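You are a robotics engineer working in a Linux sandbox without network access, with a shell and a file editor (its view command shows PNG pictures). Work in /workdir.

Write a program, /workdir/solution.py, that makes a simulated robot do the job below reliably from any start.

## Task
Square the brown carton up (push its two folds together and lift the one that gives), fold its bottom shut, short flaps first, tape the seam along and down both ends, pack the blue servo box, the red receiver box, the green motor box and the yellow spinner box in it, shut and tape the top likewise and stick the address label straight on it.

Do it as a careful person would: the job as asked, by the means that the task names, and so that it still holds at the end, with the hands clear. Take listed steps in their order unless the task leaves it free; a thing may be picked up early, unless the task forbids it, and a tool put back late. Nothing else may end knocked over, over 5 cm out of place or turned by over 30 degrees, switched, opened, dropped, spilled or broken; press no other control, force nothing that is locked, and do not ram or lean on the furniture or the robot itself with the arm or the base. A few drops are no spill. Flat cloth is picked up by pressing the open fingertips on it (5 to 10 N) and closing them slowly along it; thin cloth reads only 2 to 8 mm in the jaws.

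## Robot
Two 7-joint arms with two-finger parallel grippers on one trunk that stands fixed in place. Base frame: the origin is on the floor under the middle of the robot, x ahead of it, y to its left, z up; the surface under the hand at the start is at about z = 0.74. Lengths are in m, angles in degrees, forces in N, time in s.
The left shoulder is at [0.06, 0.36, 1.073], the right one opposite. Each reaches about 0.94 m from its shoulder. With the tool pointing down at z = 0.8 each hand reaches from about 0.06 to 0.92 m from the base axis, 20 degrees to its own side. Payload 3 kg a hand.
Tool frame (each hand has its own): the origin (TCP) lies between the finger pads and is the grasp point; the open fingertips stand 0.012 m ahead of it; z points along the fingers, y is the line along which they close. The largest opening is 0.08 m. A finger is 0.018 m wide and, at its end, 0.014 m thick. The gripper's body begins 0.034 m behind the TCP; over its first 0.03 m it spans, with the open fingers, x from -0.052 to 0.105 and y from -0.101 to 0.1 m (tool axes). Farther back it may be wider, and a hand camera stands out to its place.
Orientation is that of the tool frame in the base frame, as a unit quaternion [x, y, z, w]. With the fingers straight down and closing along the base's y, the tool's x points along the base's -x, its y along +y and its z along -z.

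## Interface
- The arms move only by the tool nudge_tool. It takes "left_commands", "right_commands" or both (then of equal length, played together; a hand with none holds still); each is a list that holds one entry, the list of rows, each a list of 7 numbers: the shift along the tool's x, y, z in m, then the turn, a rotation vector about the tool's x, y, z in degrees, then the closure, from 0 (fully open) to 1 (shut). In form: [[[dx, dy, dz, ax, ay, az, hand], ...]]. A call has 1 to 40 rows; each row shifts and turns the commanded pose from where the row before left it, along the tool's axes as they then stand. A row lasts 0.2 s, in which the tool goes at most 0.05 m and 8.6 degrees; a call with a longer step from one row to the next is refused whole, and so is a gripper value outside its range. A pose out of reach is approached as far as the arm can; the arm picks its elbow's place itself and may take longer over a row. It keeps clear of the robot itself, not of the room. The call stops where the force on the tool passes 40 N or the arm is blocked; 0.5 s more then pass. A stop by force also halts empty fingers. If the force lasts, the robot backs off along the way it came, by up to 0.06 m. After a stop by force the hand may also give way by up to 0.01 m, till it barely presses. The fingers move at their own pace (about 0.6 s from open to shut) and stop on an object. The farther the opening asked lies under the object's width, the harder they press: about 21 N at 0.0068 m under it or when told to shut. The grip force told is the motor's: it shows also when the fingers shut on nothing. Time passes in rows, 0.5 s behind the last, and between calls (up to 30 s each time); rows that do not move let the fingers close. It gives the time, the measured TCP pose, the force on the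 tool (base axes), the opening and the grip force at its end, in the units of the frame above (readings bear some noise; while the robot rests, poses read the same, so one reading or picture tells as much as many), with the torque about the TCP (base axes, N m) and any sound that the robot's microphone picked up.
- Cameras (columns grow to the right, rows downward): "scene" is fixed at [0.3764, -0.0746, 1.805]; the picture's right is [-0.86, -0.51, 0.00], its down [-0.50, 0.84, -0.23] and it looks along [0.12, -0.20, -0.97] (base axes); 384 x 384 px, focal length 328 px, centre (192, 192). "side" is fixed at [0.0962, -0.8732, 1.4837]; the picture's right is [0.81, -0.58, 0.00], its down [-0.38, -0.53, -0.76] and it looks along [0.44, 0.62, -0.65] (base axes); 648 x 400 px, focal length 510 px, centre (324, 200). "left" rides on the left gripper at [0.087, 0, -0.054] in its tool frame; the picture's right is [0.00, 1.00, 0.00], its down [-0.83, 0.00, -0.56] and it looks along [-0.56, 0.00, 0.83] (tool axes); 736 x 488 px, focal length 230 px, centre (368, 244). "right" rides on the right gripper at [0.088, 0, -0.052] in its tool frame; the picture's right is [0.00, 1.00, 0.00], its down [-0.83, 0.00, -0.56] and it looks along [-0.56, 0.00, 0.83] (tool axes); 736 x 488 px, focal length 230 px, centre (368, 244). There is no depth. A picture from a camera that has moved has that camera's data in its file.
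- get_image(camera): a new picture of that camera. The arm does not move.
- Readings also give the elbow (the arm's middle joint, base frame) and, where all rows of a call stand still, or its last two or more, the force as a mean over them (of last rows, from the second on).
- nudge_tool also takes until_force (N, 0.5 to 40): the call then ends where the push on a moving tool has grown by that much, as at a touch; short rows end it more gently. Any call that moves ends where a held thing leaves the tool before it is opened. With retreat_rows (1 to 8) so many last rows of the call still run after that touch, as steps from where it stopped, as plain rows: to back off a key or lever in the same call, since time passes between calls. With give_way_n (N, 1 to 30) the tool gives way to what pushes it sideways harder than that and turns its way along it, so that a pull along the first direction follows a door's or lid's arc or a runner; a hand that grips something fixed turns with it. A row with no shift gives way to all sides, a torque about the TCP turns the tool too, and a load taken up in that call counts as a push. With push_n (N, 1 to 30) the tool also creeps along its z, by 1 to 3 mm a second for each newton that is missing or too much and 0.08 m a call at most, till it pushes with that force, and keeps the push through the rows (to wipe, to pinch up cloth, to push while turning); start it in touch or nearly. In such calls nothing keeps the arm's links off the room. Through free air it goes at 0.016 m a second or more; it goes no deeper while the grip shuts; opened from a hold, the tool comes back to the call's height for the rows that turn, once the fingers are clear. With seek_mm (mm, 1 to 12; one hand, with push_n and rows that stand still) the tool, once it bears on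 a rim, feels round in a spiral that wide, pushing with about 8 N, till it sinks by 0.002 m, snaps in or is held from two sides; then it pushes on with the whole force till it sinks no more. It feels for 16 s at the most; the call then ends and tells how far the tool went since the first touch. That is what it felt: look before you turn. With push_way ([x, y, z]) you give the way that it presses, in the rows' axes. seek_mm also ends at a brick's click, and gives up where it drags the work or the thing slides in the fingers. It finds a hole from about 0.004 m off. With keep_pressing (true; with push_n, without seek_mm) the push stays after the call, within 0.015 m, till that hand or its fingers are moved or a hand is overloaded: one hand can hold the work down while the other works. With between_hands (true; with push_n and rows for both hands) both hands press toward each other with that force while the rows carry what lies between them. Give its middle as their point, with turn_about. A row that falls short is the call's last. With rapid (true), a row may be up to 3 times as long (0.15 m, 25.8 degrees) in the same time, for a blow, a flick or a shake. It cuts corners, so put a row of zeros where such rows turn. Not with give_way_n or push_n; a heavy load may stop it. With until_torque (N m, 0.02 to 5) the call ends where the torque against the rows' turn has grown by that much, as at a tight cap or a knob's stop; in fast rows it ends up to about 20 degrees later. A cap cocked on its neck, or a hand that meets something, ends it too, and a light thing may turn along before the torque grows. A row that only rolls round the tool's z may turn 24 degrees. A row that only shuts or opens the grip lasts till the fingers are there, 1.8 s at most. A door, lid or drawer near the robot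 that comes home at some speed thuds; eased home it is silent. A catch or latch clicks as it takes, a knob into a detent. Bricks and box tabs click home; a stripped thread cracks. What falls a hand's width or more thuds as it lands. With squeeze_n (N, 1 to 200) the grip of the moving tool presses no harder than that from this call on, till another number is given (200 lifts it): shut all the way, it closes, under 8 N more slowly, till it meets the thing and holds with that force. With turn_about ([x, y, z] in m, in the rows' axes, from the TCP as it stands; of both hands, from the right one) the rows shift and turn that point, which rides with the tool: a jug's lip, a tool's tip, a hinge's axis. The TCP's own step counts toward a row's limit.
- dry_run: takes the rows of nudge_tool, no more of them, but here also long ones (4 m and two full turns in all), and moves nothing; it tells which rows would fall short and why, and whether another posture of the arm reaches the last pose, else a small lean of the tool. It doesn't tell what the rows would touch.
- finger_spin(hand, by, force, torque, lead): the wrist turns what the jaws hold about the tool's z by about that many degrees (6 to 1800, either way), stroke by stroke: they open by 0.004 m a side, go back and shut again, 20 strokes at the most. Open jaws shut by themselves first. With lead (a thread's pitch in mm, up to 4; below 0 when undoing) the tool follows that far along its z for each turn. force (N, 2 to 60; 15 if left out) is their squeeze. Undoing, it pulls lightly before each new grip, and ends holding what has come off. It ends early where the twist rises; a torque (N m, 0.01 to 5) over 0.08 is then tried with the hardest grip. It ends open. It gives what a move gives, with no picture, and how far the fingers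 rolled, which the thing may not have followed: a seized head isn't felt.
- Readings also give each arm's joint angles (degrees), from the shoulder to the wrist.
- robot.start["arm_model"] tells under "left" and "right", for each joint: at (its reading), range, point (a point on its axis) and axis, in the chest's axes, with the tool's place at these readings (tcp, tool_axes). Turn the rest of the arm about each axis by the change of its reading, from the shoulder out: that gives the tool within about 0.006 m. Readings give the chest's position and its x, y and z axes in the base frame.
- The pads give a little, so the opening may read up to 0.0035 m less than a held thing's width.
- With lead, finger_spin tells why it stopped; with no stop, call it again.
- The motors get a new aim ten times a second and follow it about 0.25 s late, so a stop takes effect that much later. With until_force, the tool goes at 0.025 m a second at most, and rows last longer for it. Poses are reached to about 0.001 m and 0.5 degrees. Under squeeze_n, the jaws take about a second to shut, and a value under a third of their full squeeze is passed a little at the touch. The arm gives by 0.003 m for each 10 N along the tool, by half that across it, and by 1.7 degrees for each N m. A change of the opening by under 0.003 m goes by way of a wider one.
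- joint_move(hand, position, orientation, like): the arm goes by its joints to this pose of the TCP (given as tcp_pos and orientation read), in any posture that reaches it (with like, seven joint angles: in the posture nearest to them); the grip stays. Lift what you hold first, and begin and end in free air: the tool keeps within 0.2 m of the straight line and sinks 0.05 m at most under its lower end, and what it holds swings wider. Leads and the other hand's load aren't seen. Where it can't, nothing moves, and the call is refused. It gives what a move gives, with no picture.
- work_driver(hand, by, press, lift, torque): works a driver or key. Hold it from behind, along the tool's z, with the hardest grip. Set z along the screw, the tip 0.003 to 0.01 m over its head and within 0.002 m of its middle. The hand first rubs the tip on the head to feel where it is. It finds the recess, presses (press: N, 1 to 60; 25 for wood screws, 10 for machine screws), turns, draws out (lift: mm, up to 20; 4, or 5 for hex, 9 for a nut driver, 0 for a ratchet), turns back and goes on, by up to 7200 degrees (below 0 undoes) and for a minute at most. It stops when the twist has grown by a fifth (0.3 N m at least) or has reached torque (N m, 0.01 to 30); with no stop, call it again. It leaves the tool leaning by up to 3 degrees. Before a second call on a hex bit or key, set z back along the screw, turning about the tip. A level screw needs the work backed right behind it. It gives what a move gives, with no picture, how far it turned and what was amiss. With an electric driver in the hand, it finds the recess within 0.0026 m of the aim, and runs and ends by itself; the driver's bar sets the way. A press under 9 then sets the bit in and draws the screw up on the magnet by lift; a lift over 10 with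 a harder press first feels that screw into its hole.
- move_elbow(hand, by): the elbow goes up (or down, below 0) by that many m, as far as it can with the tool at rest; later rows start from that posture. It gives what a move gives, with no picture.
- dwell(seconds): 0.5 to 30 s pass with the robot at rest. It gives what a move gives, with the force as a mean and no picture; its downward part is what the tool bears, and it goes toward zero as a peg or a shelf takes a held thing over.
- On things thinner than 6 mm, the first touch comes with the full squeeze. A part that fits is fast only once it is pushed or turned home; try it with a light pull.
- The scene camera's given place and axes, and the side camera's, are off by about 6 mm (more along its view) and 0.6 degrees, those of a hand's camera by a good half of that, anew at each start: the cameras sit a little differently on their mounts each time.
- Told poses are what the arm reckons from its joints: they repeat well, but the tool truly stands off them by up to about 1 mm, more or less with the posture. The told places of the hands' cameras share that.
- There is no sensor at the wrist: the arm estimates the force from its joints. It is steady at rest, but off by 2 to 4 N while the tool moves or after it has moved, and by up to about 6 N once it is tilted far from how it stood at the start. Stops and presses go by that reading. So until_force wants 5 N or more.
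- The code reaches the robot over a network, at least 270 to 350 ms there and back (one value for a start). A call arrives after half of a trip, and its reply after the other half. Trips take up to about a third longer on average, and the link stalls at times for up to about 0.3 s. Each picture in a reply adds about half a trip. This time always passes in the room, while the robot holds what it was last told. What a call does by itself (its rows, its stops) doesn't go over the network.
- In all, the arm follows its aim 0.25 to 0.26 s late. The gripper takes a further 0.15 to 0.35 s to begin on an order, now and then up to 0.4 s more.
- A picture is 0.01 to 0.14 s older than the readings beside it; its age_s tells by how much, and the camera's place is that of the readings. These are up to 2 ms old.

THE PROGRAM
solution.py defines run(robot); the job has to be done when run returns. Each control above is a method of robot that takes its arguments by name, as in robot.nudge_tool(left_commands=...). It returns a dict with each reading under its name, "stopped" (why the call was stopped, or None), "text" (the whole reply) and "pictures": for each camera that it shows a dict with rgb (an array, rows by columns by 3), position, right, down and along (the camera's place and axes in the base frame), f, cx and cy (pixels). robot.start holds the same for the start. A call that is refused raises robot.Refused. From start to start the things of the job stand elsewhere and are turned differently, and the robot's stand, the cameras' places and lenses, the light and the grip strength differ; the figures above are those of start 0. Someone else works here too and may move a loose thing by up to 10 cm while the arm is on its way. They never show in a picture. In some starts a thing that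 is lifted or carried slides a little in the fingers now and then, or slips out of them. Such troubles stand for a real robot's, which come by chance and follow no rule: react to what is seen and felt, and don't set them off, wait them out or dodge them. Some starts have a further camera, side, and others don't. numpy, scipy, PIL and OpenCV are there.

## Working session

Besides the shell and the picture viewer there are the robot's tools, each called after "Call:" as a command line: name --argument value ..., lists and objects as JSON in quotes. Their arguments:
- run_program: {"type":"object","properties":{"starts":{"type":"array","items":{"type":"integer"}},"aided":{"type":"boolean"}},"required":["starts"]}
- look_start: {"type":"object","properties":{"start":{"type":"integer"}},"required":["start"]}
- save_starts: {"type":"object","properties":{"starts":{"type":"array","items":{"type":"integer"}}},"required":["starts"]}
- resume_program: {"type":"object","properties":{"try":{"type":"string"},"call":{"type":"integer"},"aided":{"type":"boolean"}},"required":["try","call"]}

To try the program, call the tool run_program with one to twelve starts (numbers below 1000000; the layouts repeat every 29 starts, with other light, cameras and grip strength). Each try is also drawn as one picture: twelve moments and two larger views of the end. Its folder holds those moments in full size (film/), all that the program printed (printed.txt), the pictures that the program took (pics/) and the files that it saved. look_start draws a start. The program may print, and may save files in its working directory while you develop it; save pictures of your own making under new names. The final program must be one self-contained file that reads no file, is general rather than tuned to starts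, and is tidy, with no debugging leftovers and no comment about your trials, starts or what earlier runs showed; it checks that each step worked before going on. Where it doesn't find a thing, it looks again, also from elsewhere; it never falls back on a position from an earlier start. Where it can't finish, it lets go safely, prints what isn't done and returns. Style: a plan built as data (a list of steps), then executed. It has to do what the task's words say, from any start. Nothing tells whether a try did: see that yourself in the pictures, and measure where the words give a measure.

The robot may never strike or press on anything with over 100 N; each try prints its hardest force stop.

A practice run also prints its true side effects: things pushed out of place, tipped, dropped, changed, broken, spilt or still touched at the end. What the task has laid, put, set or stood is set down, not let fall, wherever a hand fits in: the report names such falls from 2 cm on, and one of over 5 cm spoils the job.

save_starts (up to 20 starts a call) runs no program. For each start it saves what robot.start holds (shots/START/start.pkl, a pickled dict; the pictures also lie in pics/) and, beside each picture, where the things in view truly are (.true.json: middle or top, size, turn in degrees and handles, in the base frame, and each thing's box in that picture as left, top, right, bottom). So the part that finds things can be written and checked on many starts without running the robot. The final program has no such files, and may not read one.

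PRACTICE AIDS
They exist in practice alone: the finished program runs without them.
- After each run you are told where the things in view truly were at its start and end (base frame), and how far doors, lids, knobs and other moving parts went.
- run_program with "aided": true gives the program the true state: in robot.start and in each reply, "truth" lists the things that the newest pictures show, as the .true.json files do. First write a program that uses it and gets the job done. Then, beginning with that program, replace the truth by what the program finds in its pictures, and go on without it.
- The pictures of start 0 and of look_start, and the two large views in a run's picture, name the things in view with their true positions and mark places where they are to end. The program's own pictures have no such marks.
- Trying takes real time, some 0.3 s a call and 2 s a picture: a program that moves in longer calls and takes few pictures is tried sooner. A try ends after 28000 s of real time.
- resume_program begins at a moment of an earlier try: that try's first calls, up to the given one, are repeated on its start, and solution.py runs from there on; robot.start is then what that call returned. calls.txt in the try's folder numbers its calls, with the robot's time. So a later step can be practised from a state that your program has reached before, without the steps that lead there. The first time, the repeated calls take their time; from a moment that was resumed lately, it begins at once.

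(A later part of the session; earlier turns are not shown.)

```bash
cd /workdir; cat src/p3_poses.py; cat src/p4_bench.py
```

```text
# ---------------------------------------------------------------- the hands' poses at their work

def fingertip(point, push, R):
    """The pose at which the shut fingertips just touch, at the point, a face that they push."""
    across = np.abs(R.T @ push)
    return point - 0.012 * R[:, 2] - push * (0.008 * across[0] + 0.014 * across[1]), R


def on_flat(up):
    """Flat carton: the open right fingertips on its middle."""
    return vec(0, -0.075, TABLE + 0.02 + up), DOWN


def backstop(inward, tilt, up=0.0):
    """Lying carton: the left fingertips on the table, against the left fold."""
    R = lean(-Y, tilt, Y)
    return vec(0, 0.105 - inward, TABLE + 0.0003 + 0.022 * sin(tilt) + up) + R @ vec(0.008, 0, -0.012), R


def lifter(angle, inward, up=0.0):
    """Lying carton: the right fingertips against the right fold, which rises about its wall's hinge."""
    R = lean(-Y, 12, -Y)
    fold = vec(0, -0.107 + inward - 0.15 * cos(angle), TABLE + 0.001 + 0.15 * sin(angle) + up)
    return fold + R @ vec(0.008, 0, -0.012), R


def astride(angle, up):
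    """Lying carton: the open right hand with one finger against the right wall and the other one on the top."""
    R, depth = lean(Y, 20, -X), 0.08 * sin(20)
    corner = vec(0, -0.109, TABLE + 0.008) + 0.15 * vec(0, -cos(angle), sin(angle))
    return corner + vec(0, depth * min(cos(angle) / sin(angle), 0.36), up - depth) - R @ vec(0, -0.04, 0.012), R


def clamp(z, half, dip, roll, x=0.0):
    """Both hands' fingertips toward each other along y. Roll 0: the cameras toward the robot; 90: up."""
    return [fingertip(vec(x, 0, z) - push * half, push, turn(np.cross(Z, push), dip) @ frame(push, turn(Y, roll) @ -X))
            for push in (-Y, Y)]


def on_flap(middle, inward, angle, radius, R, folding=True, gap=0.0):
    """Upright carton: shut fingers against an upper flap, which stands at 0 and is shut at 90 degrees."""
    half, rise = (LENGTH, SHORT_HINGE) if inward[0] else (WIDTH, HEIGHT)
    along = Z * cos(angle) + inward * sin(angle)
    face = (Z * sin(angle) - inward * cos(angle)) * (1 if folding else -1)
    hinge = Z * (middle + rise) - inward * half + face * (CARD + gap)
    p, _ = fingertip(hinge + along * radius, -face, R)
    edge = R.T @ (hinge + along * FLAP - p)
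    if edge[2] < 0.012:
        flank = unit(R.T @ -face * (1, 1, 0) + 1e-9)
        p = p - R @ flank * max(0.0, 0.008 * abs(flank[0]) + 0.014 * abs(flank[1]) - edge @ flank)
    return p, R


def on_short_flaps(angle, up=0.0):
    """Bottom up, the length across the robot: one finger of each open hand on a short flap."""
    poses = []
    for inward in (-X, X):
        R = lean(inward, 18, Y)
        along, face = Z * cos(angle) + inward * sin(angle), Z * sin(angle) - inward * cos(angle)
        point = Z * (ON_FLAPS + SHORT_HINGE + up) - inward * LENGTH + along * np.interp(angle, (0, 90), (0.06, 0.04))
        sideways = R[:, 1] * np.sign(R[:, 1] @ inward)
        poses.append((point + face * (CARD + 0.007 * abs(sideways @ face)) - 0.012 * R[:, 2] - 0.047 * sideways, R))
    return poses


def pinching(up):
    """Bottom up, the length across the robot: the right fingers astride the near long flap."""
    return vec(0, WIDTH, ON_FLAPS + TUBE - 0.0175 + up), DOWN


def on_long_flaps(middle, angle, gap=0.0):
    radius, tilt = np.interp(angle, (0, 60), (0.06, 0.045)), np.interp(angle, (-60, -40), (50, 30))
    return [on_flap(middle, inward, angle, radius, lean(inward, tilt, -inward), gap=gap) for inward in (-Y, Y)]


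def in_long_flaps(angle, gap=0.0):
    radius, tilt = np.interp(angle, (-125, -60), (0.045, 0.06)), np.interp(angle, (-125, -60), (10, 25))
    return [on_flap(ON_BOTTOM, inward, angle, radius, lean(inward, tilt, -inward), False, gap) for inward in (-Y, Y)]


def on_short_flap(inward, angle, folding=True, gap=0.0):
    """Top up: the right fingers against one short flap."""
    radius = np.interp(angle, (0, 90), (0.058, 0.04))
    return on_flap(ON_BOTTOM, inward, angle, radius, lean(Y, 8, -Y), folding, gap)


def on_rim(up):
    """Top up: the left fingers on the left wall, holding the carton down."""
    return fingertip(vec(0, WIDTH, ON_BOTTOM + HEIGHT + CARD + up), -Z, lean(-Y, 35, Y))


def over_seam(top, up):
    """The open left fingers, one on each long flap, near the robot's end."""
    return fingertip(vec(-0.058, 0, top + up), -Z, turn(Z, -40) @ turn(Y, -30) @ DOWN)


def beside_seam(top, up, out=0.0):
    return fingertip(vec(0, 0.058 + out, top + up), -Z, lean(-Y, 50, Y))


def taping(x, z, pitch):
    """The right hand with the gun's roller at (x, z) over the seam; the handle rises at the pitch."""
    axes = frame(-Y, vec(cos(pitch), 0, -sin(pitch)))
    return vec(x, 0, z) + axes @ (GUN_GRASP + Z * GRASP_OFFSET), axes @ DOWN


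HANDOVER = vec(0.52, -0.07, 1.08)


def hanging_gun(backward, away=0.0):
    """The right hand on the handle of the gun, which hangs nose down; its camera is up at 0 and down at 180."""
    return HANDOVER - Y * (GRASP_OFFSET + away), frame(Y, turn(Y, -backward) @ Z)


def on_hanging_gun(twist, up=0.0):
    """The left hand on the end of that handle."""
    return HANDOVER + Z * (0.096 + up), turn(Z, twist) @ DOWN


def at_ends(top):
    """The left camera on the carton's near end, the right one on its far end."""
    return [facing(x, y, top + 0.11, top - 0.04) for x, y in ((-0.22, 0.03), (0.22, -0.03))]


def at_held_label():
    return facing(-0.16, 0.24, LABEL_END[2] + 0.26, LABEL_END[2])


def standing_on(corners, R, box):
    """The hand's pose at which a held box, with these corners in the tool's frame, stands at a box's place."""
    turned = corners @ R.T
    return vec(*box.site[:2] - turned[:, :2].mean(axis=0), box.base - turned[:, 2].min()), R


def at_label(ahead=0.0, up=0.0):
    """The right hand with the label's free end between its fingers, one over and one under it."""
    R = frame(X - Z, -Y)
    return vec(0.014 - LABEL[0] / 2 + ahead, 0, LABEL_Z + up) - 0.012 * R[:, 2], R


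LABEL_END = vec(-0.056, 0.035, ON_BOTTOM + HEIGHT + CARD)
HELD_LABEL = block((-LABEL[1] / 2, 0, 0), (LABEL[1] / 2, 0, LABEL[0]))[[0, 1, 4, 5]] @ turn(X, -10).T


def laying(angle, pitch=40):
    """The right hand with the label's free end on the carton, the label rising at the angle."""
    return LABEL_END + 0.1136 * vec(cos(angle), 0, sin(angle)), frame(vec(-cos(pitch), 0, -sin(pitch)), Y)


def on_label(along, up):
    return fingertip(LABEL_END + vec(along, 0.015, up), -Z, turn(Z, -70) @ turn(Y, -45) @ DOWN)



# ---------------------------------------------------------------- the things

class Carton:
    """Where the carton is and how it stands: lying (middle None) with its wall's angle, or upright with its flaps'."""

    def __init__(self, site, middle, angles, skew=0.0):
        self.site, self.middle, self.angles, self.skew = vec(*site), middle, vec(*angles), skew

    def top(self):
        """The height of the shut flaps."""
        return self.middle + HEIGHT + CARD

    def shape(self, *angles):
        return tube_shape(angles[0]) if self.middle is None else upright_shape(self.middle, *angles)

    def pieces(self):
        return [at(self.site, piece) for piece in self.shape(*self.angles, self.skew)]

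    def solids(self):
        if self.middle is None:
            corners = np.vstack(self.shape(*self.angles))
            return [Solid(at(self.site, block(corners.min(axis=0), corners.max(axis=0))))]
        return [Solid(piece) for piece in self.pieces()]

    def fitted(self, pictures, values, leeway, **options):
        """The carton fitted to the pictures from these values on, and the share of its outline that agrees."""
        spread = SITE_SPREAD + (leeway,) * len(self.angles) + (2,)
        values, support = fit(pictures, "card", standing(self.shape), values, spread, **options)
        return Carton(values[:3], self.middle, values[3:-1], values[-1]), support

    def values(self):
        return vec(*self.site, *self.angles, self.skew)

    def refit(self, pictures):
        """The carton as the pictures show it near its site, with any angles."""
        choices = np.arange(2, 120, 8) if self.middle is None else np.arange(-110, 91, 10)
        model, values = standing(self.shape), self.fitted(pictures, self.values(), 5)[0].values()
        for index in range(3, len(values) - 1):
            trials = [np.where(np.arange(len(values)) == index, angle, values) for angle in (values[index], *choices)]
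            values = max(trials, key=lambda trial: overlap(pictures, "card", model(trial)) - 2 * abs(trial - values).sum())
        return self.fitted(pictures, values, 10)

    def seek(self, pictures, reach=0.14):
        """The same, if it may have been moved."""
        found, (x, y, yaw) = self.refit(pictures), self.site
        others = [(2,), (30,), (60,), (88,)] if self.middle is None else [found[0].angles]
        for angles in [self.angles] + others:
            if found[1] < 0.55:
                region = x - reach, x + reach, y - reach, y + reach
                site = search(pictures, "card", self.shape(*angles), yaw + np.arange(-84, 85, 6), region)[0]
                found = max(found, Carton(site, self.middle, angles).refit(pictures), key=lambda entry: entry[1])
        return found


Grasp = namedtuple("Grasp", "shortfall hand quarter tilt askew")


class Box:
    """A box, with its size as it stands and the height that it stands on."""

    def __init__(self, site, size, base=TABLE):
        self.site, self.size, self.base = vec(*site), size, base

    def corners(self):
        return at(self.site, box_shape(self.size, self.base)[0])

    def solids(self):
        return [Solid(self.corners())]

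    def pose(self, grasp, askew=0):
        R = turn(Z, self.site[2] + 90 * grasp.quarter + askew) @ DOWN @ turn(Y, grasp.tilt)
        return vec(*self.site[:2], self.base + self.size[2] - 0.001), R

    def width(self, grasp):
        return self.size[1 - grasp.quarter % 2]

    def opening(self, grasp):
        return min(self.width(grasp) + 0.022, 0.08)


class Gun:
    """The tape gun. Unless it lies on its proper side, its side plate makes the fingers take it farther out."""

    def __init__(self, site, lie=GUN_LIES[0]):
        self.site, self.lie = vec(*site), lie
        self.quarter = round(lie[0] / 90)
        self.out = 0.016 if self.quarter else 0.0

    def middle(self):
        return beside(self.site, -0.14, 0.05)

    def pieces(self):
        return [at(self.site, piece) for piece in gun_shape(*self.lie)]

    def blocks(self):
        parts = [block((-x, -y, -0.029), (x, y, 0.029)) + GUN_ROLL for x, y in ((0.055, 0.03), (0.03, 0.055))]
        parts += [block((-0.07, -0.013, -0.029), (0.013, 0.03, 0.029)), block(*GUN_HANDLE)]
        return [at(self.site, lying(part, *self.lie)) for part in parts]

    def solids(self):
        return [Solid(corners) for corners in self.blocks()]

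    def grasp(self, backward=0, out=0.0, tilt=0):
        """The hand's pose on the handle, so far out toward its end. Its camera is over that end at 0 and over the roll at 180."""
        axes = turn(Y, self.lie[1]) @ turn(X, wrap(self.lie[0], 90))
        point = lying(GUN_GRASP - X * (self.out + out), *self.lie) + axes[:, 2] * GRASP_OFFSET
        return placed(self.site, [(point, axes @ turn(Z, backward) @ DOWN @ turn(Y, tilt))])[0]

    def drawn(self, pivot, x, y, yaw):
        """The gun, turned about a point and shifted."""
        return Gun(beside((pivot[0] + x, pivot[1] + y, yaw), *self.site[:2] - pivot[:2], self.site[2]), self.lie)

    def load(self, *hold):
        """Points all over the gun, in the frame of the tool that grasps it."""
        p, R = self.grasp(*hold)
        return (thinned(filled(self.blocks()), 0.02) - p) @ R


class Feeder:
    def __init__(self, site):
        self.site = vec(*site)

    def solids(self):
        label = block((-LABEL[0] / 2, -0.046, LABEL_Z - 0.006), (LABEL[0] / 2, 0.046, LABEL_Z + 0.002))
        return [Solid(at(self.site, corners)) for corners in (block(*FEEDER), label)]


# ---------------------------------------------------------------- where to work

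ELBOW_ROOM = 0.012
SQUARING_SHIFT = 0.036
PACKING_TILTS, ANY_TILTS = (22, 12, 30), (10, 0, 22, -12, 34, 46)


def filled(pieces):
    """Points all over the pieces."""
    return np.vstack([a + (b - a) * np.linspace(0, 1, 2 + int(np.linalg.norm(b - a) / 0.025))[:, None]
                      for piece in pieces for a, b in itertools.combinations(piece, 2)])


def thinned(points, pitch=0.012):
    return points[np.unique(np.round(points / pitch), axis=0, return_index=True)[1]]


def lack(needed, had):
    return np.maximum(needed - had, 0)


class Stage:
    """The room that the hands and the carton need at one place of work, in the carton's frame."""

    def __init__(self, wish, footing, pieces, pairs=(), left=(), right=()):
        self.wish, self.footing = vec(*wish), footing
        self.poses = {"left": [*left, *(pair[0] for pair in pairs)], "right": [*right, *(pair[1] for pair in pairs)]}
        points = np.vstack([filled(pieces)] + [hand_points(pose) for hand in HANDS for pose in self.poses[hand]])
        self.points = thinned(points[(points[:, 2] < TABLE + 0.11) | (points[:, 0] > 0.16)])

    def costs(self, bench, sites):
        """How unfit each of these sites, all of one yaw, is for the work."""
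        shifts, yaw = (sites * (1, 1, 0))[:, None], (0, 0, sites[0, 2])
        points = at(yaw, self.points) + shifts
        room = clearance(points, bench.fixtures())
        cost = 3 * lack(0.02, room) + 12 * lack(0.006, room) + 4 * lack(bench.front + self.footing, sites[:, 0])
        for hand in HANDS:
            p, R = map(np.array, zip(*placed(yaw, self.poses[hand])))
            cost += 8 * lack(strain(hand, p + shifts, R).max(axis=1), 0)
        for box in bench.boxes.values():
            cost += 0.012 * (clearance(points, box.solids()) < ELBOW_ROOM)
        return cost + np.linalg.norm((sites - self.wish) * (0.5, 1, 0.002), axis=1)

    def cost(self, bench, site):
        return self.costs(bench, vec(*site)[None])[0]

    def best_site(self, bench, extra=lambda sites: 0):
        grids = [self.wish + plane(ramp(-0.09, 0.09, 0.01), ramp(-0.09, 0.06, 0.01), yaw).reshape(-1, 3) for yaw in (-10, -5, 0, 5, 10)]
        return np.vstack(grids)[np.argmin(np.concatenate([self.costs(bench, sites) + extra(sites) for sites in grids]))]


def tape_poses(top):
    return [taping(LENGTH + 0.022, top - 0.055, 112), taping(LENGTH, top, 110), taping(-LENGTH - 0.01, top, 20),
            taping(-LENGTH - 0.01, top - 0.055, 20), taping(-LENGTH - 0.05, top - 0.055, 55)]


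def stages():
    """The places where the carton is opened, where its bottom is shut, where it is packed, and labelled."""
    high, low, squared = ON_FLAPS + HEIGHT + CARD, ON_BOTTOM + HEIGHT + CARD, (0, -SQUARING_SHIFT - 0.005, 0)
    return {
        "lying": Stage((0.53, -0.3, 0), 0.09, tube_shape(2) + tube_shape(135) + [at(squared, piece) for piece in tube_shape(105)],
                       [(backstop(-0.012, 8), lifter(0, -0.012)), (backstop(0, 28), lifter(90, 0))]
                       + [clamp(TABLE + 0.108, LENGTH + out, 35, 0) for out in (0, 0.03)]),
        "bottom up": Stage((0.565, -0.31, 0), 0.115, [np.vstack([ring(0.135, z) for z in (TABLE, high)])],
                           [clamp(ON_FLAPS, LENGTH + 0.03, 15, 90), placed((0, 0, 90), on_short_flaps(-25)),
                            on_long_flaps(ON_FLAPS, -25), clamp(ON_FLAPS - 0.015, WIDTH + 0.02, 35, -90),
                            clamp(ON_FLAPS - 0.015, WIDTH, 35, -90)],
                           [over_seam(high, 0), beside_seam(high, 0)], tape_poses(high)),
        "top up": Stage((0.545, -0.315, 0), 0.105, upright_shape(ON_BOTTOM, -60, -25, -125, -125),
                        [clamp(ON_BOTTOM + 0.015, WIDTH + out, 28, 90) for out in (0, 0.03)]
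                        + [in_long_flaps(-125), on_long_flaps(ON_BOTTOM, -78)],
                        [on_rim(0), over_seam(low, 0), beside_seam(low, 0)], tape_poses(low) + [on_short_flap(X, -30)]),
        "label": Stage((0.56, -0.31, 0), 0.08, upright_shape(ON_BOTTOM, 90, 90, 90, 90), [],
                       [on_label(0.015, 0), on_label(0.1, 0)], [laying(angle) for angle in (51, 13)]),
    }


class Bench:
    """What is known of the table and the things on it."""

    def __init__(self, front, mat, leaflet):
        self.front, self.mat, self.leaflet = front, mat, leaflet
        self.feeder = self.gun = None
        self.boxes, self.misses = {}, []

    def area(self):
        return self.front, self.front + 0.52, self.mat - 0.85, self.mat - 0.015

    def fixtures(self, gun=True):
        leaflet = Solid(block((0, -0.8, 0), (0.1, -0.2, 0.3)) @ turn(Y, 30).T + vec(self.leaflet, 0, TABLE))
        kit = Solid(block((0, self.mat - 1.2, TABLE), (1.2, self.mat - 0.88, TABLE + 0.075)))
        return [leaflet, kit] + self.feeder.solids() + (self.gun.solids() if gun else [])

    def solids(self, but=None):
        """Everything on the table except the carton and the named thing."""
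        return self.fixtures(but != "gun") + [box.solids()[0] for name, box in self.boxes.items() if name != but]

    def shortfall(self, hand, pose, opening, solids):
        """What a hand lacks in room and reach to come to a pose on a box, and a lesser cost for comfort."""
        cloths = Solid(block((0, self.mat + 0.025, TABLE), (1.2, 0.6, TABLE + 0.085)))
        way = pose, backed(pose, 0.03), backed(pose, 0.075), moved(backed(pose, 0.075), Z * 0.05)
        points, twist = np.vstack([hand_points(station, opening) for station in way]), wrist_turn(hand, pose)
        room, from_cloths = min(clearance(points, solids), points[:, 2].min() - TABLE), clearance(points, [cloths])
        missed = sum(other == hand and np.linalg.norm(p - pose[0]) < 0.012 and np.linalg.norm(between(R, pose[1])) < 0.4
                     for other, (p, R) in self.misses)
        return (lack(0.005, room) + lack(strain(hand, *pose), 0.012) + 0.001 * lack(twist, 138) + 0.1 * lack(-0.01, from_cloths)
                + 0.02 * missed,
                0.1 * lack(0.015, min(room, from_cloths)) + 3e-6 * twist)

    def best_grasp(self, box, solids, tilts=ANY_TILTS, hands=HANDS):
        """The grasp with most room and easiest reach."""
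        ranked = []
        for choice in itertools.product(hands, range(4), tilts, (0, -12, 12)):
            grasp = Grasp(0, *choice)
            shortfall, cost = self.shortfall(grasp.hand, box.pose(grasp, grasp.askew), box.opening(grasp), solids)
            cost += 2e-5 * (abs(grasp.tilt - tilts[0]) + 4 * abs(grasp.askew)) + 0.02 * box.width(grasp) + 5e-4 * (grasp.hand == "left")
            ranked.append((shortfall + cost, grasp._replace(shortfall=shortfall)))
        return min(ranked)[1]

    def packing_grasp(self, box, solids):
        return self.best_grasp(box, solids, PACKING_TILTS, ["right"])

    def slide(self, start, goal):
        """The sites through which the flat carton is best drawn from one site to another."""
        points, fixtures = thinned(filled(tube_shape(2))), self.fixtures()
        first, last = beside(start, 0, -0.075), beside(goal, 0, -0.075)
        ways = [np.vstack([np.linspace(first, first + (last - first) * shares + vec(*detour, 0), 7),
                           np.linspace(first + (last - first) * shares + vec(*detour, 0), last, 7)[1:]])
                for shares in ((0.5, 0.5, 0.5), (0.7, 0.7, 0.1), (0.1, 0.1, 0.9), (1, 0, 0.5), (0, 1, 0.5))
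                for detour in ((0, 0), (-0.025, 0), (0, 0.02), (0, -0.02))]

        def cost(way):
            room = clearance(np.array([at(beside(site, 0, 0.075), points) for site in way]), fixtures)
            return np.sum(lack(0.015, room)) + 0.05 * np.linalg.norm(np.diff(way[:, :2], axis=0), axis=1).sum()

        return [beside(site, 0, 0.075) for site in min(ways, key=cost)]

    def spot_for(self, name, grasp, busy, carton):
        """The box put down anew, out of the busy points, where it can be taken from beside the carton's solids."""
        box, solids = self.boxes[name], self.solids(name)
        on_gun = hand_points(self.gun.grasp(), 0.075)
        busy = np.vstack([busy, on_gun[on_gun[:, 2] < TABLE + 0.075]])
        grid = plane(ramp(self.front + 0.045, 0.84, 0.015), ramp(self.mat - 0.78, self.mat - 0.04, 0.015), TABLE + 0.02).reshape(-1, 3)
        room = np.minimum(clearance(grid[:, None], solids), cKDTree(busy[:, :2]).query(grid[:, :2])[0])
        costs = (6 * lack(0.06, room) + 0.3 * np.linalg.norm(grid[:, :2] - box.site[:2], axis=1)
                 + 6 * lack(strain(grasp.hand, grid, DOWN), 0.03))
        ranked = []
        for index, heading in itertools.product(np.argsort(costs)[:90], (0, 90, 180, -90)):
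            there = Box((*grid[index, :2], heading - 90 * grasp.quarter), box.size)
            shortfall = (self.shortfall(grasp.hand, there.pose(grasp), box.opening(grasp), solids)[0]
                         + lack(0.014, clearance(busy, there.solids())) + lack(0.012, clearance(filled([there.corners()]), solids)))
            ranked.append((costs[index] + 30 * shortfall + 1e-4 * abs(wrap(there.site[2] - box.site[2])), there))
        ranked = sorted(ranked, key=lambda entry: entry[0])[:30]
        return min(ranked, key=lambda entry: entry[0] + 20 * self.packing_grasp(entry[1], solids + carton).shortfall)[1]

    def gun_hold(self, gun, carton, holds=((0,), (180,))):
        """Of these ways to grasp the gun, the one that lacks least, after what it lacks."""
        solids = self.solids("gun") + carton + gun.solids()[:-1]
        ranked = [(round(self.shortfall("right", gun.grasp(*hold), GUN_OPENING, solids)[0], 3), hold) for hold in holds]
        return min(ranked, key=lambda entry: entry[0])

    def gun_drag(self, hold, carton):
        """The gun all along the way on which a hand with this hold draws it into the open."""
        pivot, solids = self.gun.grasp(*hold)[0], self.solids("gun") + carton
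        ways = [[self.gun.drawn(pivot, x * k, y * k, yaw * k ** 2) for k in np.arange(1, 7) / 6]
                for x in ramp(-0.1, 0.1, 0.05) for y in ramp(0.12, -0.24, 0.06) for yaw in ramp(-60, 60, 30)]
        load = self.gun.load(*hold)

        def cost(way):
            poses = [gun.grasp(*hold) for gun in way]
            room = clearance(np.array([np.vstack([load @ R.T + p, hand_points((p, R))]) for p, R in poses]), solids)
            return (lack(0.01, room).sum() + lack(self.front + 0.06, way[-1].middle()[0]) + 0.01 * gap(way[-1].site, self.gun.site)
                    + 3 * self.gun_hold(way[-1], carton)[0] + 3 * self.gun_hold(way[-1], carton, [hold])[0])

        return min(ways, key=cost)

    def gun_way(self, first, last, load, carton):
        """The right hand's way with the gun, no higher than the table and the things on it demand."""
        solids = self.solids("gun") + carton + [Solid(block((0, -2, 0), (2, 2, TABLE)))]
        way, levels = [within_reach("right", pose) for pose in blend("right", first, last, 20)], TABLE + np.arange(0.03, 0.5, 0.01)

        def lowest(p, R):
            points = np.vstack([load @ R.T, hand_points((0, R), 0.02)]) + p * (1, 1, 0)
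            return levels[clearance(points + levels[:, None, None] * Z, solids) < 0.03].max(initial=levels[0]) + 0.01

        heights = vec(first[0][2], *(lowest(*pose) for pose in way[1:-1]), last[0][2])
        apart = np.abs(np.subtract.outer(range(len(way)), range(len(way))))
        heights = np.max(heights - 0.03 * lack(apart, 1), axis=1)
        return [(vec(*p[:2], z), R) for (p, R), z in zip(way, heights)] + [last]
```

```bash
cd /workdir; sed -n 1,400p src/p6_job.py
```

```text
# ---------------------------------------------------------------- the job

# Where the hands wait, and the arms' joint angles there.
PARK = {"left": (vec(0.35, 0.35, 1.1), DOWN), "right": (vec(0.45, -0.62, 1.1), DOWN)}
POSTURE = {"left": (0, -50, 0, 157, 0, 74, 0), "right": (-33, -15, 0, 130, 0, 65, -33)}
# For taping the right shoulder is turned, to keep clear of the gun's handle.
GUN_POSTURE = (0, -18, -31, 130, -10, 65, -26)

# Opening the flat carton: the raised wall's angle and how far each hand pushes its fold in.
POP = [(0, 0.002), (6, 0.002), (6, 0.008), (12, 0.006), (18, 0.005), (24, 0.004), (30, 0.003)] + [(a, 0.002) for a in range(34, 91, 4)]

# The tape gun's way, in stretches. Each has the roller's stations as (x beyond the carton's end, z over its top, pitch),
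# a pace, and perhaps the push (x, z) with which the carton should bear the roller at its end.
UP_FAR_END = [
    ([(0.03, 0.045, 102), (0.021, 0, 108), (0.019, -0.054, 112)], 0.015, None),
    ([(0.001, -0.038, 112)], 0.003, None),
    ([(0.001, -0.003, 112)], 0.006, None),
    ([(0.001, 0.012, 112), (0.002, 0.019, 108), (-0.006, 0.019, 97), (-0.008, 0.011, 95)], 0.003, (0, 2)),
    ([(-0.014, 0.008, 93)], 0.003, (0, 8)),
    ([(-0.034, 0.008, 89)], 0.005, (0, 8)),
    ([(-0.068, 0.008, 85)], 0.006, (0, 8)),
]
DOWN_NEAR_END = [
    ([(-0.105, 0.008, 83)], 0.008, (0, 8)),
    ([(-0.062, 0.008, 80)], 0.008, (0, 8)),
    ([(-0.025, 0.008, 72), (0.002, 0.008, 62)], 0.008, None),
    ([(0.016, 0.008, 55), (0.015, -0.003, 20), (0.007, -0.005, 20)], 0.004, (-6, 0)),
    ([(0.007, -0.017, 20)], 0.004, (-6, 0)),
    ([(0.007, -0.044, 20)], 0.006, None),
    ([(0.018, -0.05, 25), (0.02, -0.05, 55), (0.064, -0.05, 55)], 0.005, None),
    ([(0.074, 0.05, 62)], 0.02, None),
]
GUN_STIFFNESS = 2000

# Where the left camera looks at the carton from, as (x, y, height over it); the right one stands opposite.
SIDE_VIEWS = (-0.08, 0.2, 0.17), (0.05, 0.22, 0.26)


class Roller:
    """Leads the held tape gun over the carton. Its slide along the handle is felt, its slide across is seen."""

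    def __init__(self, arms, eyes, carton):
        self.arms, self.eyes, self.carton = arms, eyes, carton
        self.handle = (block(*GUN_HANDLE) - GUN_GRASP - Z * GRASP_OFFSET) @ DOWN
        self.slide, self.first, self.rest = np.zeros(3), np.zeros(3), None
        self.see_slide()
        self.first, self.slide = self.slide, np.zeros(3)

    def see_slide(self):
        require(self.arms.width("right") > 0.01, "the tape gun slipped out")
        slide, support = self.eyes.slide_of(*self.eyes.look("right"), "red", self.handle, Z)
        if support > 0.5:
            self.slide[1:] = (slide - self.first)[1:]

    def run(self, stretches, end):
        arms, site, top = self.arms, self.carton.site, self.carton.top()
        for stations, pace, push in stretches:
            self.see_slide()
            way = placed(site, [taping(end * (LENGTH + x), top + z, pitch) for x, z, pitch in stations])
            arms.go("right", *(allow_for(self.slide, pose) for pose in way), pace=pace, degrees=3.5)
            self.rest = arms.force("right") if self.rest is None else self.rest
            if push:
                wanted = vec(push[0], 0, push[1])
                missing = (wanted - arms.force("right") + self.rest) @ unit(wanted)
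                self.slide[0] = np.clip(self.slide[0] + missing / GUN_STIFFNESS, -0.02, 0.012)


class Job:
    def __init__(self, robot):
        self.arms = Arms(robot)
        self.eyes = Eyes(robot, self.arms)
        self.stages, self.sites, self.packed = stages(), {}, {}
        self.bench = self.carton = self.doubted = self.sought = self.gun_home = None
        self.laden, self.put_down = (), None

    # ---- getting about, and looking

    def ceiling(self):
        """The height at which a hand passes over everything."""
        return max(TABLE + 0.115, np.vstack(self.carton.pieces())[:, 2].max() + 0.03) if self.carton else TABLE + 0.16

    def reach(self, site, left=None, right=None, opening=0.0):
        """Take the empty hands over everything to poses of a site's frame. A hand without a pose gets out of the way."""
        poses = {hand: pose for hand, pose in zip(HANDS, (left, right)) if pose and hand not in self.laden}
        self.arms.opening.update(dict.fromkeys(poses, opening))
        self.arms.travel(self.ceiling() + 0.1 * bool(self.laden), **{**PARK, **dict(zip(poses, placed(site, poses.values())))})
        self.arms.settle()

    def park(self, *hands, posture=None):
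        """Take empty hands to where they wait, and undo what their arms have wound up."""
        for hand in hands:
            with contextlib.suppress(OutOfReach):
                self.arms.travel(self.ceiling() + 0.06, **{hand: PARK[hand]}, tries=1)
            self.arms.take_posture(hand, PARK[hand], posture or POSTURE[hand])

    def look_from(self, **views):
        self.reach((0, 0, 0), **{hand: within_reach(hand, pose) for hand, pose in views.items()}, opening=0.08)
        return self.eyes.look(*(hand for hand in views if hand not in self.laden))

    def look_over(self, site, height, aside=0.13):
        """Two pictures of a place, by the nearer hand."""
        hand = "left" if site[1] > -0.22 else "right"
        views = placed((*site[:2], 0), [facing(-aside, y, height, TABLE) for y in (-0.05, 0.05)])
        return [picture for pose in views for picture in self.look_from(**{hand: pose})]

    def hidden(self, pictures, *things):
        for picture, thing in itertools.product(pictures, things):
            picture.hide(thing.pieces())
        return pictures

    def locate(self, name, pictures, finder, *hiding, enough=0.5, otherwise=None):
        """Find a thing in the pictures, and look closer if they leave a doubt."""
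        thing, support = finder(self.hidden(pictures, *hiding))
        if support < enough:
            closer = self.hidden(self.look_over(thing.site, max(self.ceiling() + 0.1, 1.0)), *hiding)
            thing, support = likeliest([(thing, min(support, 0.4)), finder(closer), finder(pictures + closer)])
        require(support > 0.35 or otherwise, f"the {name} isn't found")
        return thing if support > 0.35 else otherwise

    def take_stock(self):
        """Find everything that is still on the table."""
        pictures = self.eyes.survey(self.ceiling())
        bench = self.bench = self.bench or Bench(*table_edges(pictures), leaflet_foot(pictures))
        self.carton = self.carton or self.locate("carton", pictures, lambda seen: find_flat(seen, bench))
        bench.feeder = bench.feeder or self.locate("label", pictures, lambda seen: find_feeder(seen, bench))
        tall = [self.carton] * (self.carton.middle is not None)
        bench.gun = self.locate("tape gun", pictures, lambda seen: find_gun(seen, bench), *tall, otherwise=self.gun_home)
        for name in BOXES:
            if name not in self.packed:
                self.locate_box(name, self.hidden(pictures, bench.gun))

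    def locate_box(self, name, pictures):
        """A box stands on the table, unless it has fallen into the carton or onto something."""
        bench, (x, y, _) = self.bench, self.carton.site
        box, support = find_box(pictures, name, bench.area(), [TABLE])
        if support < 0.5 and self.carton.middle == ON_BOTTOM:
            bases = [FLOOR] + [other.base + other.size[2] for other in self.packed.values()]
            inside, more = find_box(self.look_over(self.carton.site, 1.04, 0.04), name, (x - 0.1, x + 0.1, y - 0.07, y + 0.07), bases)
            if more > max(support, 0.25):
                self.packed[name] = inside
                bench.boxes.pop(name, None)
                return
        strayed = name == self.sought or (name in bench.boxes and math.dist(box.site[:2], bench.boxes[name].site[:2]) > 0.012)
        if support < 0.5 or strayed:
            bases, region = TABLE + vec(0, 0.02, 0.04, 0.075, 0.115), np.add(bench.area(), (-0.02, 0, 0, 0.05))
            box = self.locate(f"{name} box", pictures, lambda seen: find_box(seen, name, region, bases), bench.gun, enough=1.1)
        bench.boxes[name] = box

    def see_carton(self):
        """Look at the carton from two sides and take its site and angles from the pictures, which are given back."""
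        corners, pictures = np.vstack(self.carton.pieces()), []
        middle, top = (corners.min(axis=0) + corners.max(axis=0)) / 2, corners[:, 2].max()
        for x, y, above in SIDE_VIEWS:
            height, target = max(top, TABLE + 0.1) + above, max(top - 0.04, TABLE)
            pair = placed((*middle[:2], 0), [facing(x, y, height, target), facing(-x, -y, height, target)])
            pictures += self.look_from(**dict(zip(HANDS, pair)))
            carton, support = self.carton.seek(pictures)
            if support > 0.52 and len(pictures) > 1:
                break
        require(support > 0.4, "the carton isn't found")
        self.carton = carton
        return pictures

    def confirm_carton(self, *hands):
        """A last look from close by; gives the carton's site. A doubt that a full look has cleared isn't raised again."""
        carton, doubted = self.carton, self.doubted
        found, support = carton.fitted(self.eyes.look(*hands), carton.values(), 4, reaches=(20, 12, 8, 5, 4, 3))
        if support > 0.4 and gap(found.site, carton.site) < 0.019:
            return found.site
        self.doubted = carton.site
        require(doubted is not None and gap(doubted, carton.site) < 0.005, "the carton seems to have moved")
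        return carton.site

    # ---- the boxes

    def home_in(self, name, hand, kind, shape, site, pose_at, distances):
        """Bring a hand nearer to a thing in stages, with a look at each. Gives the thing's site."""
        for distance in distances:
            seen, support = fit(self.eyes.look(hand), kind, standing(lambda: shape), site, (0.006, 0.006, 5))
            require(support > 0.2 and gap(seen, site) < 0.016, f"the {name} isn't where it was")
            site = seen
            self.arms.go(hand, backed(pose_at(site), distance), **({"pace": 0.03} if distance else {"until_force": 10}))
        require(np.linalg.norm(self.arms.pose(hand)[0] - pose_at(site)[0]) < 0.005, f"the hand met something at the {name}")
        return site

    def pick(self, name, grasp):
        """Take a box up. Gives its corners in the tool's frame. A grasp that fails is remembered as a miss."""
        arms, box, hand = self.arms, self.bench.boxes[name], grasp.hand
        self.sought = name
        self.bench.misses.append((hand, box.pose(grasp, grasp.askew)))
        self.reach((0, 0, 0), **{hand: backed(box.pose(grasp, grasp.askew), 0.075)}, opening=box.opening(grasp))
        box.site = self.home_in(f"{name} box", hand, name, box_shape(box.size, box.base), box.site,
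                                lambda site: Box(site, box.size, box.base).pose(grasp, grasp.askew), (0.03, 0))
        require(abs(arms.grip(hand, 0) - box.width(grasp) + 0.0015) < 0.005, f"the {name} box isn't gripped")
        self.bench.misses.pop()
        pose = arms.aim[hand]
        self.laden, self.put_down = (hand,), lambda: self.put_back(hand, pose)
        arms.go(hand, moved(backed(pose, 0.04), Z * 0.005), pace=0.02)
        p, R = box.pose(grasp)
        return (box.corners() - p) @ R

    def bring(self, name, hand, pose):
        """Carry a box over everything to the hand's pose."""
        self.arms.travel(self.ceiling() + self.bench.boxes[name].size[2] - 0.004, **{hand: pose})
        require(self.arms.width(hand) > 0.01, f"the {name} box slipped out")

    def set_down(self, hand, pose):
        """Lower the box from over the pose till it stands, and let it go."""
        arms = self.arms
        arms.go(hand, moved(pose, Z * 0.025), pace=0.025)
        arms.go(hand, moved(pose, Z * -0.002), until_force=8, pace=0.005)
        width = arms.width(hand)
        arms.grip(hand, min(width + 0.012, 0.08) if width > 0.01 else 0.06)
        self.laden, self.put_down = (), None
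        arms.shift(hand, Z * 0.06, pace=0.015)

    def put_back(self, hand, pose):
        if self.arms.width(hand) > 0.01:
            self.arms.travel(self.ceiling() + 0.05, **{hand: moved(pose, Z * 0.04)})
            self.set_down(hand, pose)

    def put_aside(self, name, busy, carton):
        """Move a box out of the busy points, to where it can be taken from beside the carton's solids."""
        bench, box = self.bench, self.bench.boxes[name]
        grasp = bench.best_grasp(box, bench.solids(name) + self.carton.solids())
        there = bench.spot_for(name, grasp, busy, carton)
        pose = standing_on(self.pick(name, grasp), there.pose(grasp)[1], there)
        self.bring(name, grasp.hand, moved(pose, Z * 0.045))
        self.set_down(grasp.hand, pose)
        self.check_box(name, grasp.hand, there)
        bench.boxes[name] = there

    def check_box(self, name, hand, there):
        shape = box_shape(there.size, there.base)
        site, support = fit(self.eyes.look(hand), name, standing(lambda: shape), there.site, (0.006, 0.006, 5))
        require(support > 0.22 and gap(site, there.site) < 0.025, f"the {name} box doesn't stand where it was put")
        there.site, self.sought = site, None

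    def choose_sites(self):
        """Where to work. Gives the points that the work takes up."""
        self.sites = {name: stage.best_site(self.bench) for name, stage in self.stages.items() if name != "label"}
        lying, site = self.stages["lying"], self.carton.site
        if lying.cost(self.bench, site) < lying.cost(self.bench, self.sites["lying"]) + 0.03:
            self.sites["lying"] = site
        swept = [at(between_site, filled(tube_shape(2))) for between_site in self.bench.slide(site, self.sites["lying"])]
        return thinned(np.vstack([at(site, self.stages[name].points) for name, site in self.sites.items()] + swept))

    def make_room(self):
        """Put aside the boxes that are in the way of the work, or couldn't be got at beside the open carton."""
        if self.carton.angles[0] > 15:
            return
        bench, busy = self.bench, self.choose_sites()
        carton = Carton(self.sites["top up"], ON_BOTTOM, (-45, -20, -75, -75)).solids()
        waiting = [name for name, box in bench.boxes.items() if clearance(busy, box.solids()) < ELBOW_ROOM
                   or bench.packing_grasp(box, bench.solids(name) + carton).shortfall > 0.004]
        while waiting:
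            name = min(waiting, key=lambda n: bench.best_grasp(bench.boxes[n], bench.solids(n)).shortfall)
            waiting.remove(name)
            self.put_aside(name, busy, carton)

    def slot(self, box, grasp, side):
        """The box as it would stand at one side of the carton, on the floor or on a packed one; the hand's orientation."""
        offset = side * max(0.032, box.size[grasp.quarter % 2] / 2 + 0.004)
        site = beside(self.carton.site, 0, offset, -90 * (side + grasp.quarter))
        column = Box(site, (*box.size[:2], 0.2)).solids()
        tops = [other.base + other.size[2] for other in self.packed.values() if clearance(filled([other.corners()]), column) < -0.006]
        there = Box(site, box.size, max([FLOOR] + tops))
        return there, there.pose(grasp._replace(tilt=PACKING_TILTS[0]))[1]

    def pack(self, name):
        if name in self.packed:
            return
        arms, bench, carton = self.arms, self.bench, self.carton.solids()
        if bench.packing_grasp(bench.boxes[name], bench.solids(name) + carton).shortfall > 0.005:
            self.put_aside(name, at(self.carton.site, self.stages["top up"].points), carton)
        box = bench.boxes[name]
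        grasp = bench.packing_grasp(box, bench.solids(name) + carton)
        side, corners = min((1, -1), key=lambda side: self.slot(box, grasp, side)[0].base), self.pick(name, grasp)
        there, R = self.slot(box, grasp, side)
        self.bring(name, "right", (vec(*there.site[:2], 1.0), R))
        self.carton.site = self.confirm_carton("right")
        there, R = self.slot(box, grasp, side)
        pose = standing_on(corners, R, there)
        arms.go("right", moved(pose, Z * (0.92 - pose[0][2])))
        self.set_down("right", pose)
        arms.go("right", moved(pose, Z * (1.0 - pose[0][2])))
        self.check_box(name, "right", there)
        self.packed[name] = there
        del bench.boxes[name]

    # ---- the carton

    def slide_carton(self):
        """Draw the flat carton under two fingertips to the place where it is opened."""
        self.see_carton()
        arms, start, goal = self.arms, self.carton.site, self.sites["lying"]
        if gap(start, goal) < 0.012 or self.carton.angles[0] > 15:
            return
        self.reach(start, right=on_flat(0.07), opening=0.08)
        self.confirm_carton("right")
        arms.move(right=placed(start, [on_flat(0.015)]))
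        arms.move(right=placed(start, [on_flat(-0.004)]), pace=0.004)
        arms.move(right=[placed(site, [on_flat(-0.004)])[0] for site in self.bench.slide(start, goal)], pace=0.012, degrees=3)
        arms.shift("right", Z * 0.03, pace=0.01)
        self.carton.site = goal
        self.see_carton()
        require(gap(self.carton.site, goal) < 0.02, "the flat carton didn't follow the fingers")

    def square_up(self):
        """Push the folds together, lift the right one, and bend the carton on so that it springs back square."""
        arms, site, angle = self.arms, self.carton.site, self.carton.angles[0]
        stations = [(backstop(inward, np.interp(a, (30, 60), (8, 28))), lifter(a, inward)) for a, inward in POP if a >= min(angle - 6, 72)]
        outside = [moved(pose, Y * 0.014 * side) for pose, side in zip(stations[0], (1, -1))]
        self.reach(site, *(moved(pose, Z * 0.1) for pose in outside))
        self.confirm_carton(*HANDS)
        arms.pair(site, [[moved(pose, Z * 0.008) for pose in outside]], pace=0.02)
        arms.pair(site, [outside] + stations[:3], pace=0.0025)
        if stations[3:]:
            arms.pair(site, stations[3:], pace=0.006, degrees=3)
        arms.move(right=placed(site, [lifter(a, 0.002) for a in ramp(86, 42, 4)] + [lifter(42, -0.008, 0.07)]), pace=0.015)
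        self.overbend(max(angle, 46))
        self.see_carton()
        require(abs(self.carton.angles[0] - 90) < 8, "the carton isn't square")

    def overbend(self, rest):
        """Lead the half-open carton's top over to the left. The left hand stops its base till the right one presses on it."""
        arms, site, first = self.arms, self.carton.site, min(rest - 9, 70)
        clear, upright = 0.15 * sin(min(rest + 6, 90)), beside(site, 0, -0.024)
        rising = [astride(a, max(0.003, clear - 0.15 * sin(a))) for a in ramp(first, 77, 4)]
        arms.opening["right"] = 0.08
        arms.move(right=placed(site, [astride(first, 0.2 - 0.15 * sin(first))]))
        arms.move(right=placed(site, rising) + placed(upright, [astride(96, up) for up in (0.003, -0.001, -0.006)]), pace=0.012)
        arms.shift("left", at((0, 0, site[2]), (0, 0.04, 0.05)), at((0, 0, site[2]), (0, 0.14, 0.2)), pace=0.02)
        arms.move(right=placed(upright, [astride(a, np.interp(a, (100, 120), (-0.006, -0.003))) for a in ramp(96, 135, 2)]))
        arms.wait(3)
        back = [astride(a, np.interp(a, (80, 132), (0.008, 0))) for a in ramp(132, 80, 3)]
        arms.move(right=placed(upright, back + [moved(back[-1], Z * 0.06)]))
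        self.carton = Carton(upright, None, [88])

    def stand_up(self):
        """Take the carton between both hands and tip it onto its top flaps."""
        if self.carton.middle is not None:
            return
        arms, (x, y, _) = self.arms, self.sites["bottom up"]
        site, goal = beside(self.carton.site, 0, -0.108 * cos(self.carton.angles[0])), vec(x, y, 0)
        z, half = TABLE + 0.108, LENGTH - 0.0017
        self.reach(site, *clamp(z + 0.12, LENGTH + 0.03, 35, 0))
        self.confirm_carton(*HANDS)
        arms.pair(site, [clamp(z, LENGTH + 0.03, 35, 0), clamp(z, LENGTH + 0.007, 35, 0)], pace=0.025)
        arms.pair(site, [clamp(z, half, 35, 0)], pace=0.004)
        arms.pair(site, [clamp(z + 0.03, half, 35, 0), clamp(z + 0.1, half, 10, 0)], pace=0.01, degrees=3)
        self.carry([(between_site, clamp(z + 0.1, half, 10, roll, roll / 6000))
                    for between_site, roll in zip(np.linspace(site, goal, 19), np.linspace(0, 90, 19))])
        arms.pair(goal, [clamp(ON_FLAPS + 0.02, half, 15, 90, 0.015)], pace=0.012)
        arms.pair(goal, [clamp(ON_FLAPS, out, 15, 90, 0.015) for out in (half, LENGTH + 0.007, LENGTH + 0.04)], pace=0.004)
        self.carton = Carton((x, y, 90), ON_FLAPS, (0, 0, 0, 0))
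        self.see_carton()

    def carry(self, stations, **options):
        """Move both hands, with the carton between them, through (site, pair of poses in its frame)."""
        self.laden, self.put_down = HANDS, lambda: self.lower(*HANDS)
        self.arms.move(*zip(*(placed(site, pair) for site, pair in stations)), **options)
        self.laden, self.put_down = (), None

    def lower(self, *hands):
        self.arms.move(**{hand: [moved(self.arms.aim[hand], Z * -0.18)] for hand in hands}, until_force=6)

    def fold_bottom_short_flaps(self):
        arms, site = self.arms, self.carton.site
        self.reach(site, *on_short_flaps(-25, 0.08), opening=0.08)
        self.confirm_carton(*HANDS)
        arms.pair(site, [on_short_flaps(a) for a in [*ramp(-25, 90, 10), *ramp(95, 155, 5)]])
        arms.wait(4)
        arms.pair(site, [on_short_flaps(a) for a in ramp(150, 60, 5)] + [on_short_flaps(60, 0.1)])
        self.carton.angles[:2] = 85
        self.see_carton()
        require(min(self.carton.angles[:2]) > 60, "the short flaps didn't stay down")

    def turn_lengthwise(self):
        """Pinch a long flap and turn the carton, so that its seam will point away from the robot."""
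        arms, site, goal = self.arms, self.carton.site, self.sites["bottom up"]
        if abs(site[2] - goal[2]) < 12:
            return
        self.reach(site, right=pinching(0.07), opening=0.04)
        self.confirm_carton("right")
        arms.move(right=placed(site, [pinching(0)]), pace=0.02)
        require(arms.grip("right", 0) > 0.0008, "the long flap isn't gripped")
        way = [placed(between_site, [pinching(0.004)])[0] for between_site in np.linspace(site, goal, 19)]
        arms.move(right=way + placed(goal, [pinching(0)]), pace=0.015)
        arms.grip("right", 0.032)
        arms.shift("right", Z * 0.06)
        self.carton.site = goal
        self.see_carton()
        require(abs(self.carton.site[2] - goal[2]) < 12, "the carton didn't turn")

    def shut_long_flaps(self, x=0.0):
        """Press one long flap down with each hand, so far beyond the carton's middle. Gives the site of that place."""
        site, middle, first = beside(self.carton.site, x, 0), self.carton.middle, min(*self.carton.angles[2:], 45) - 18
```

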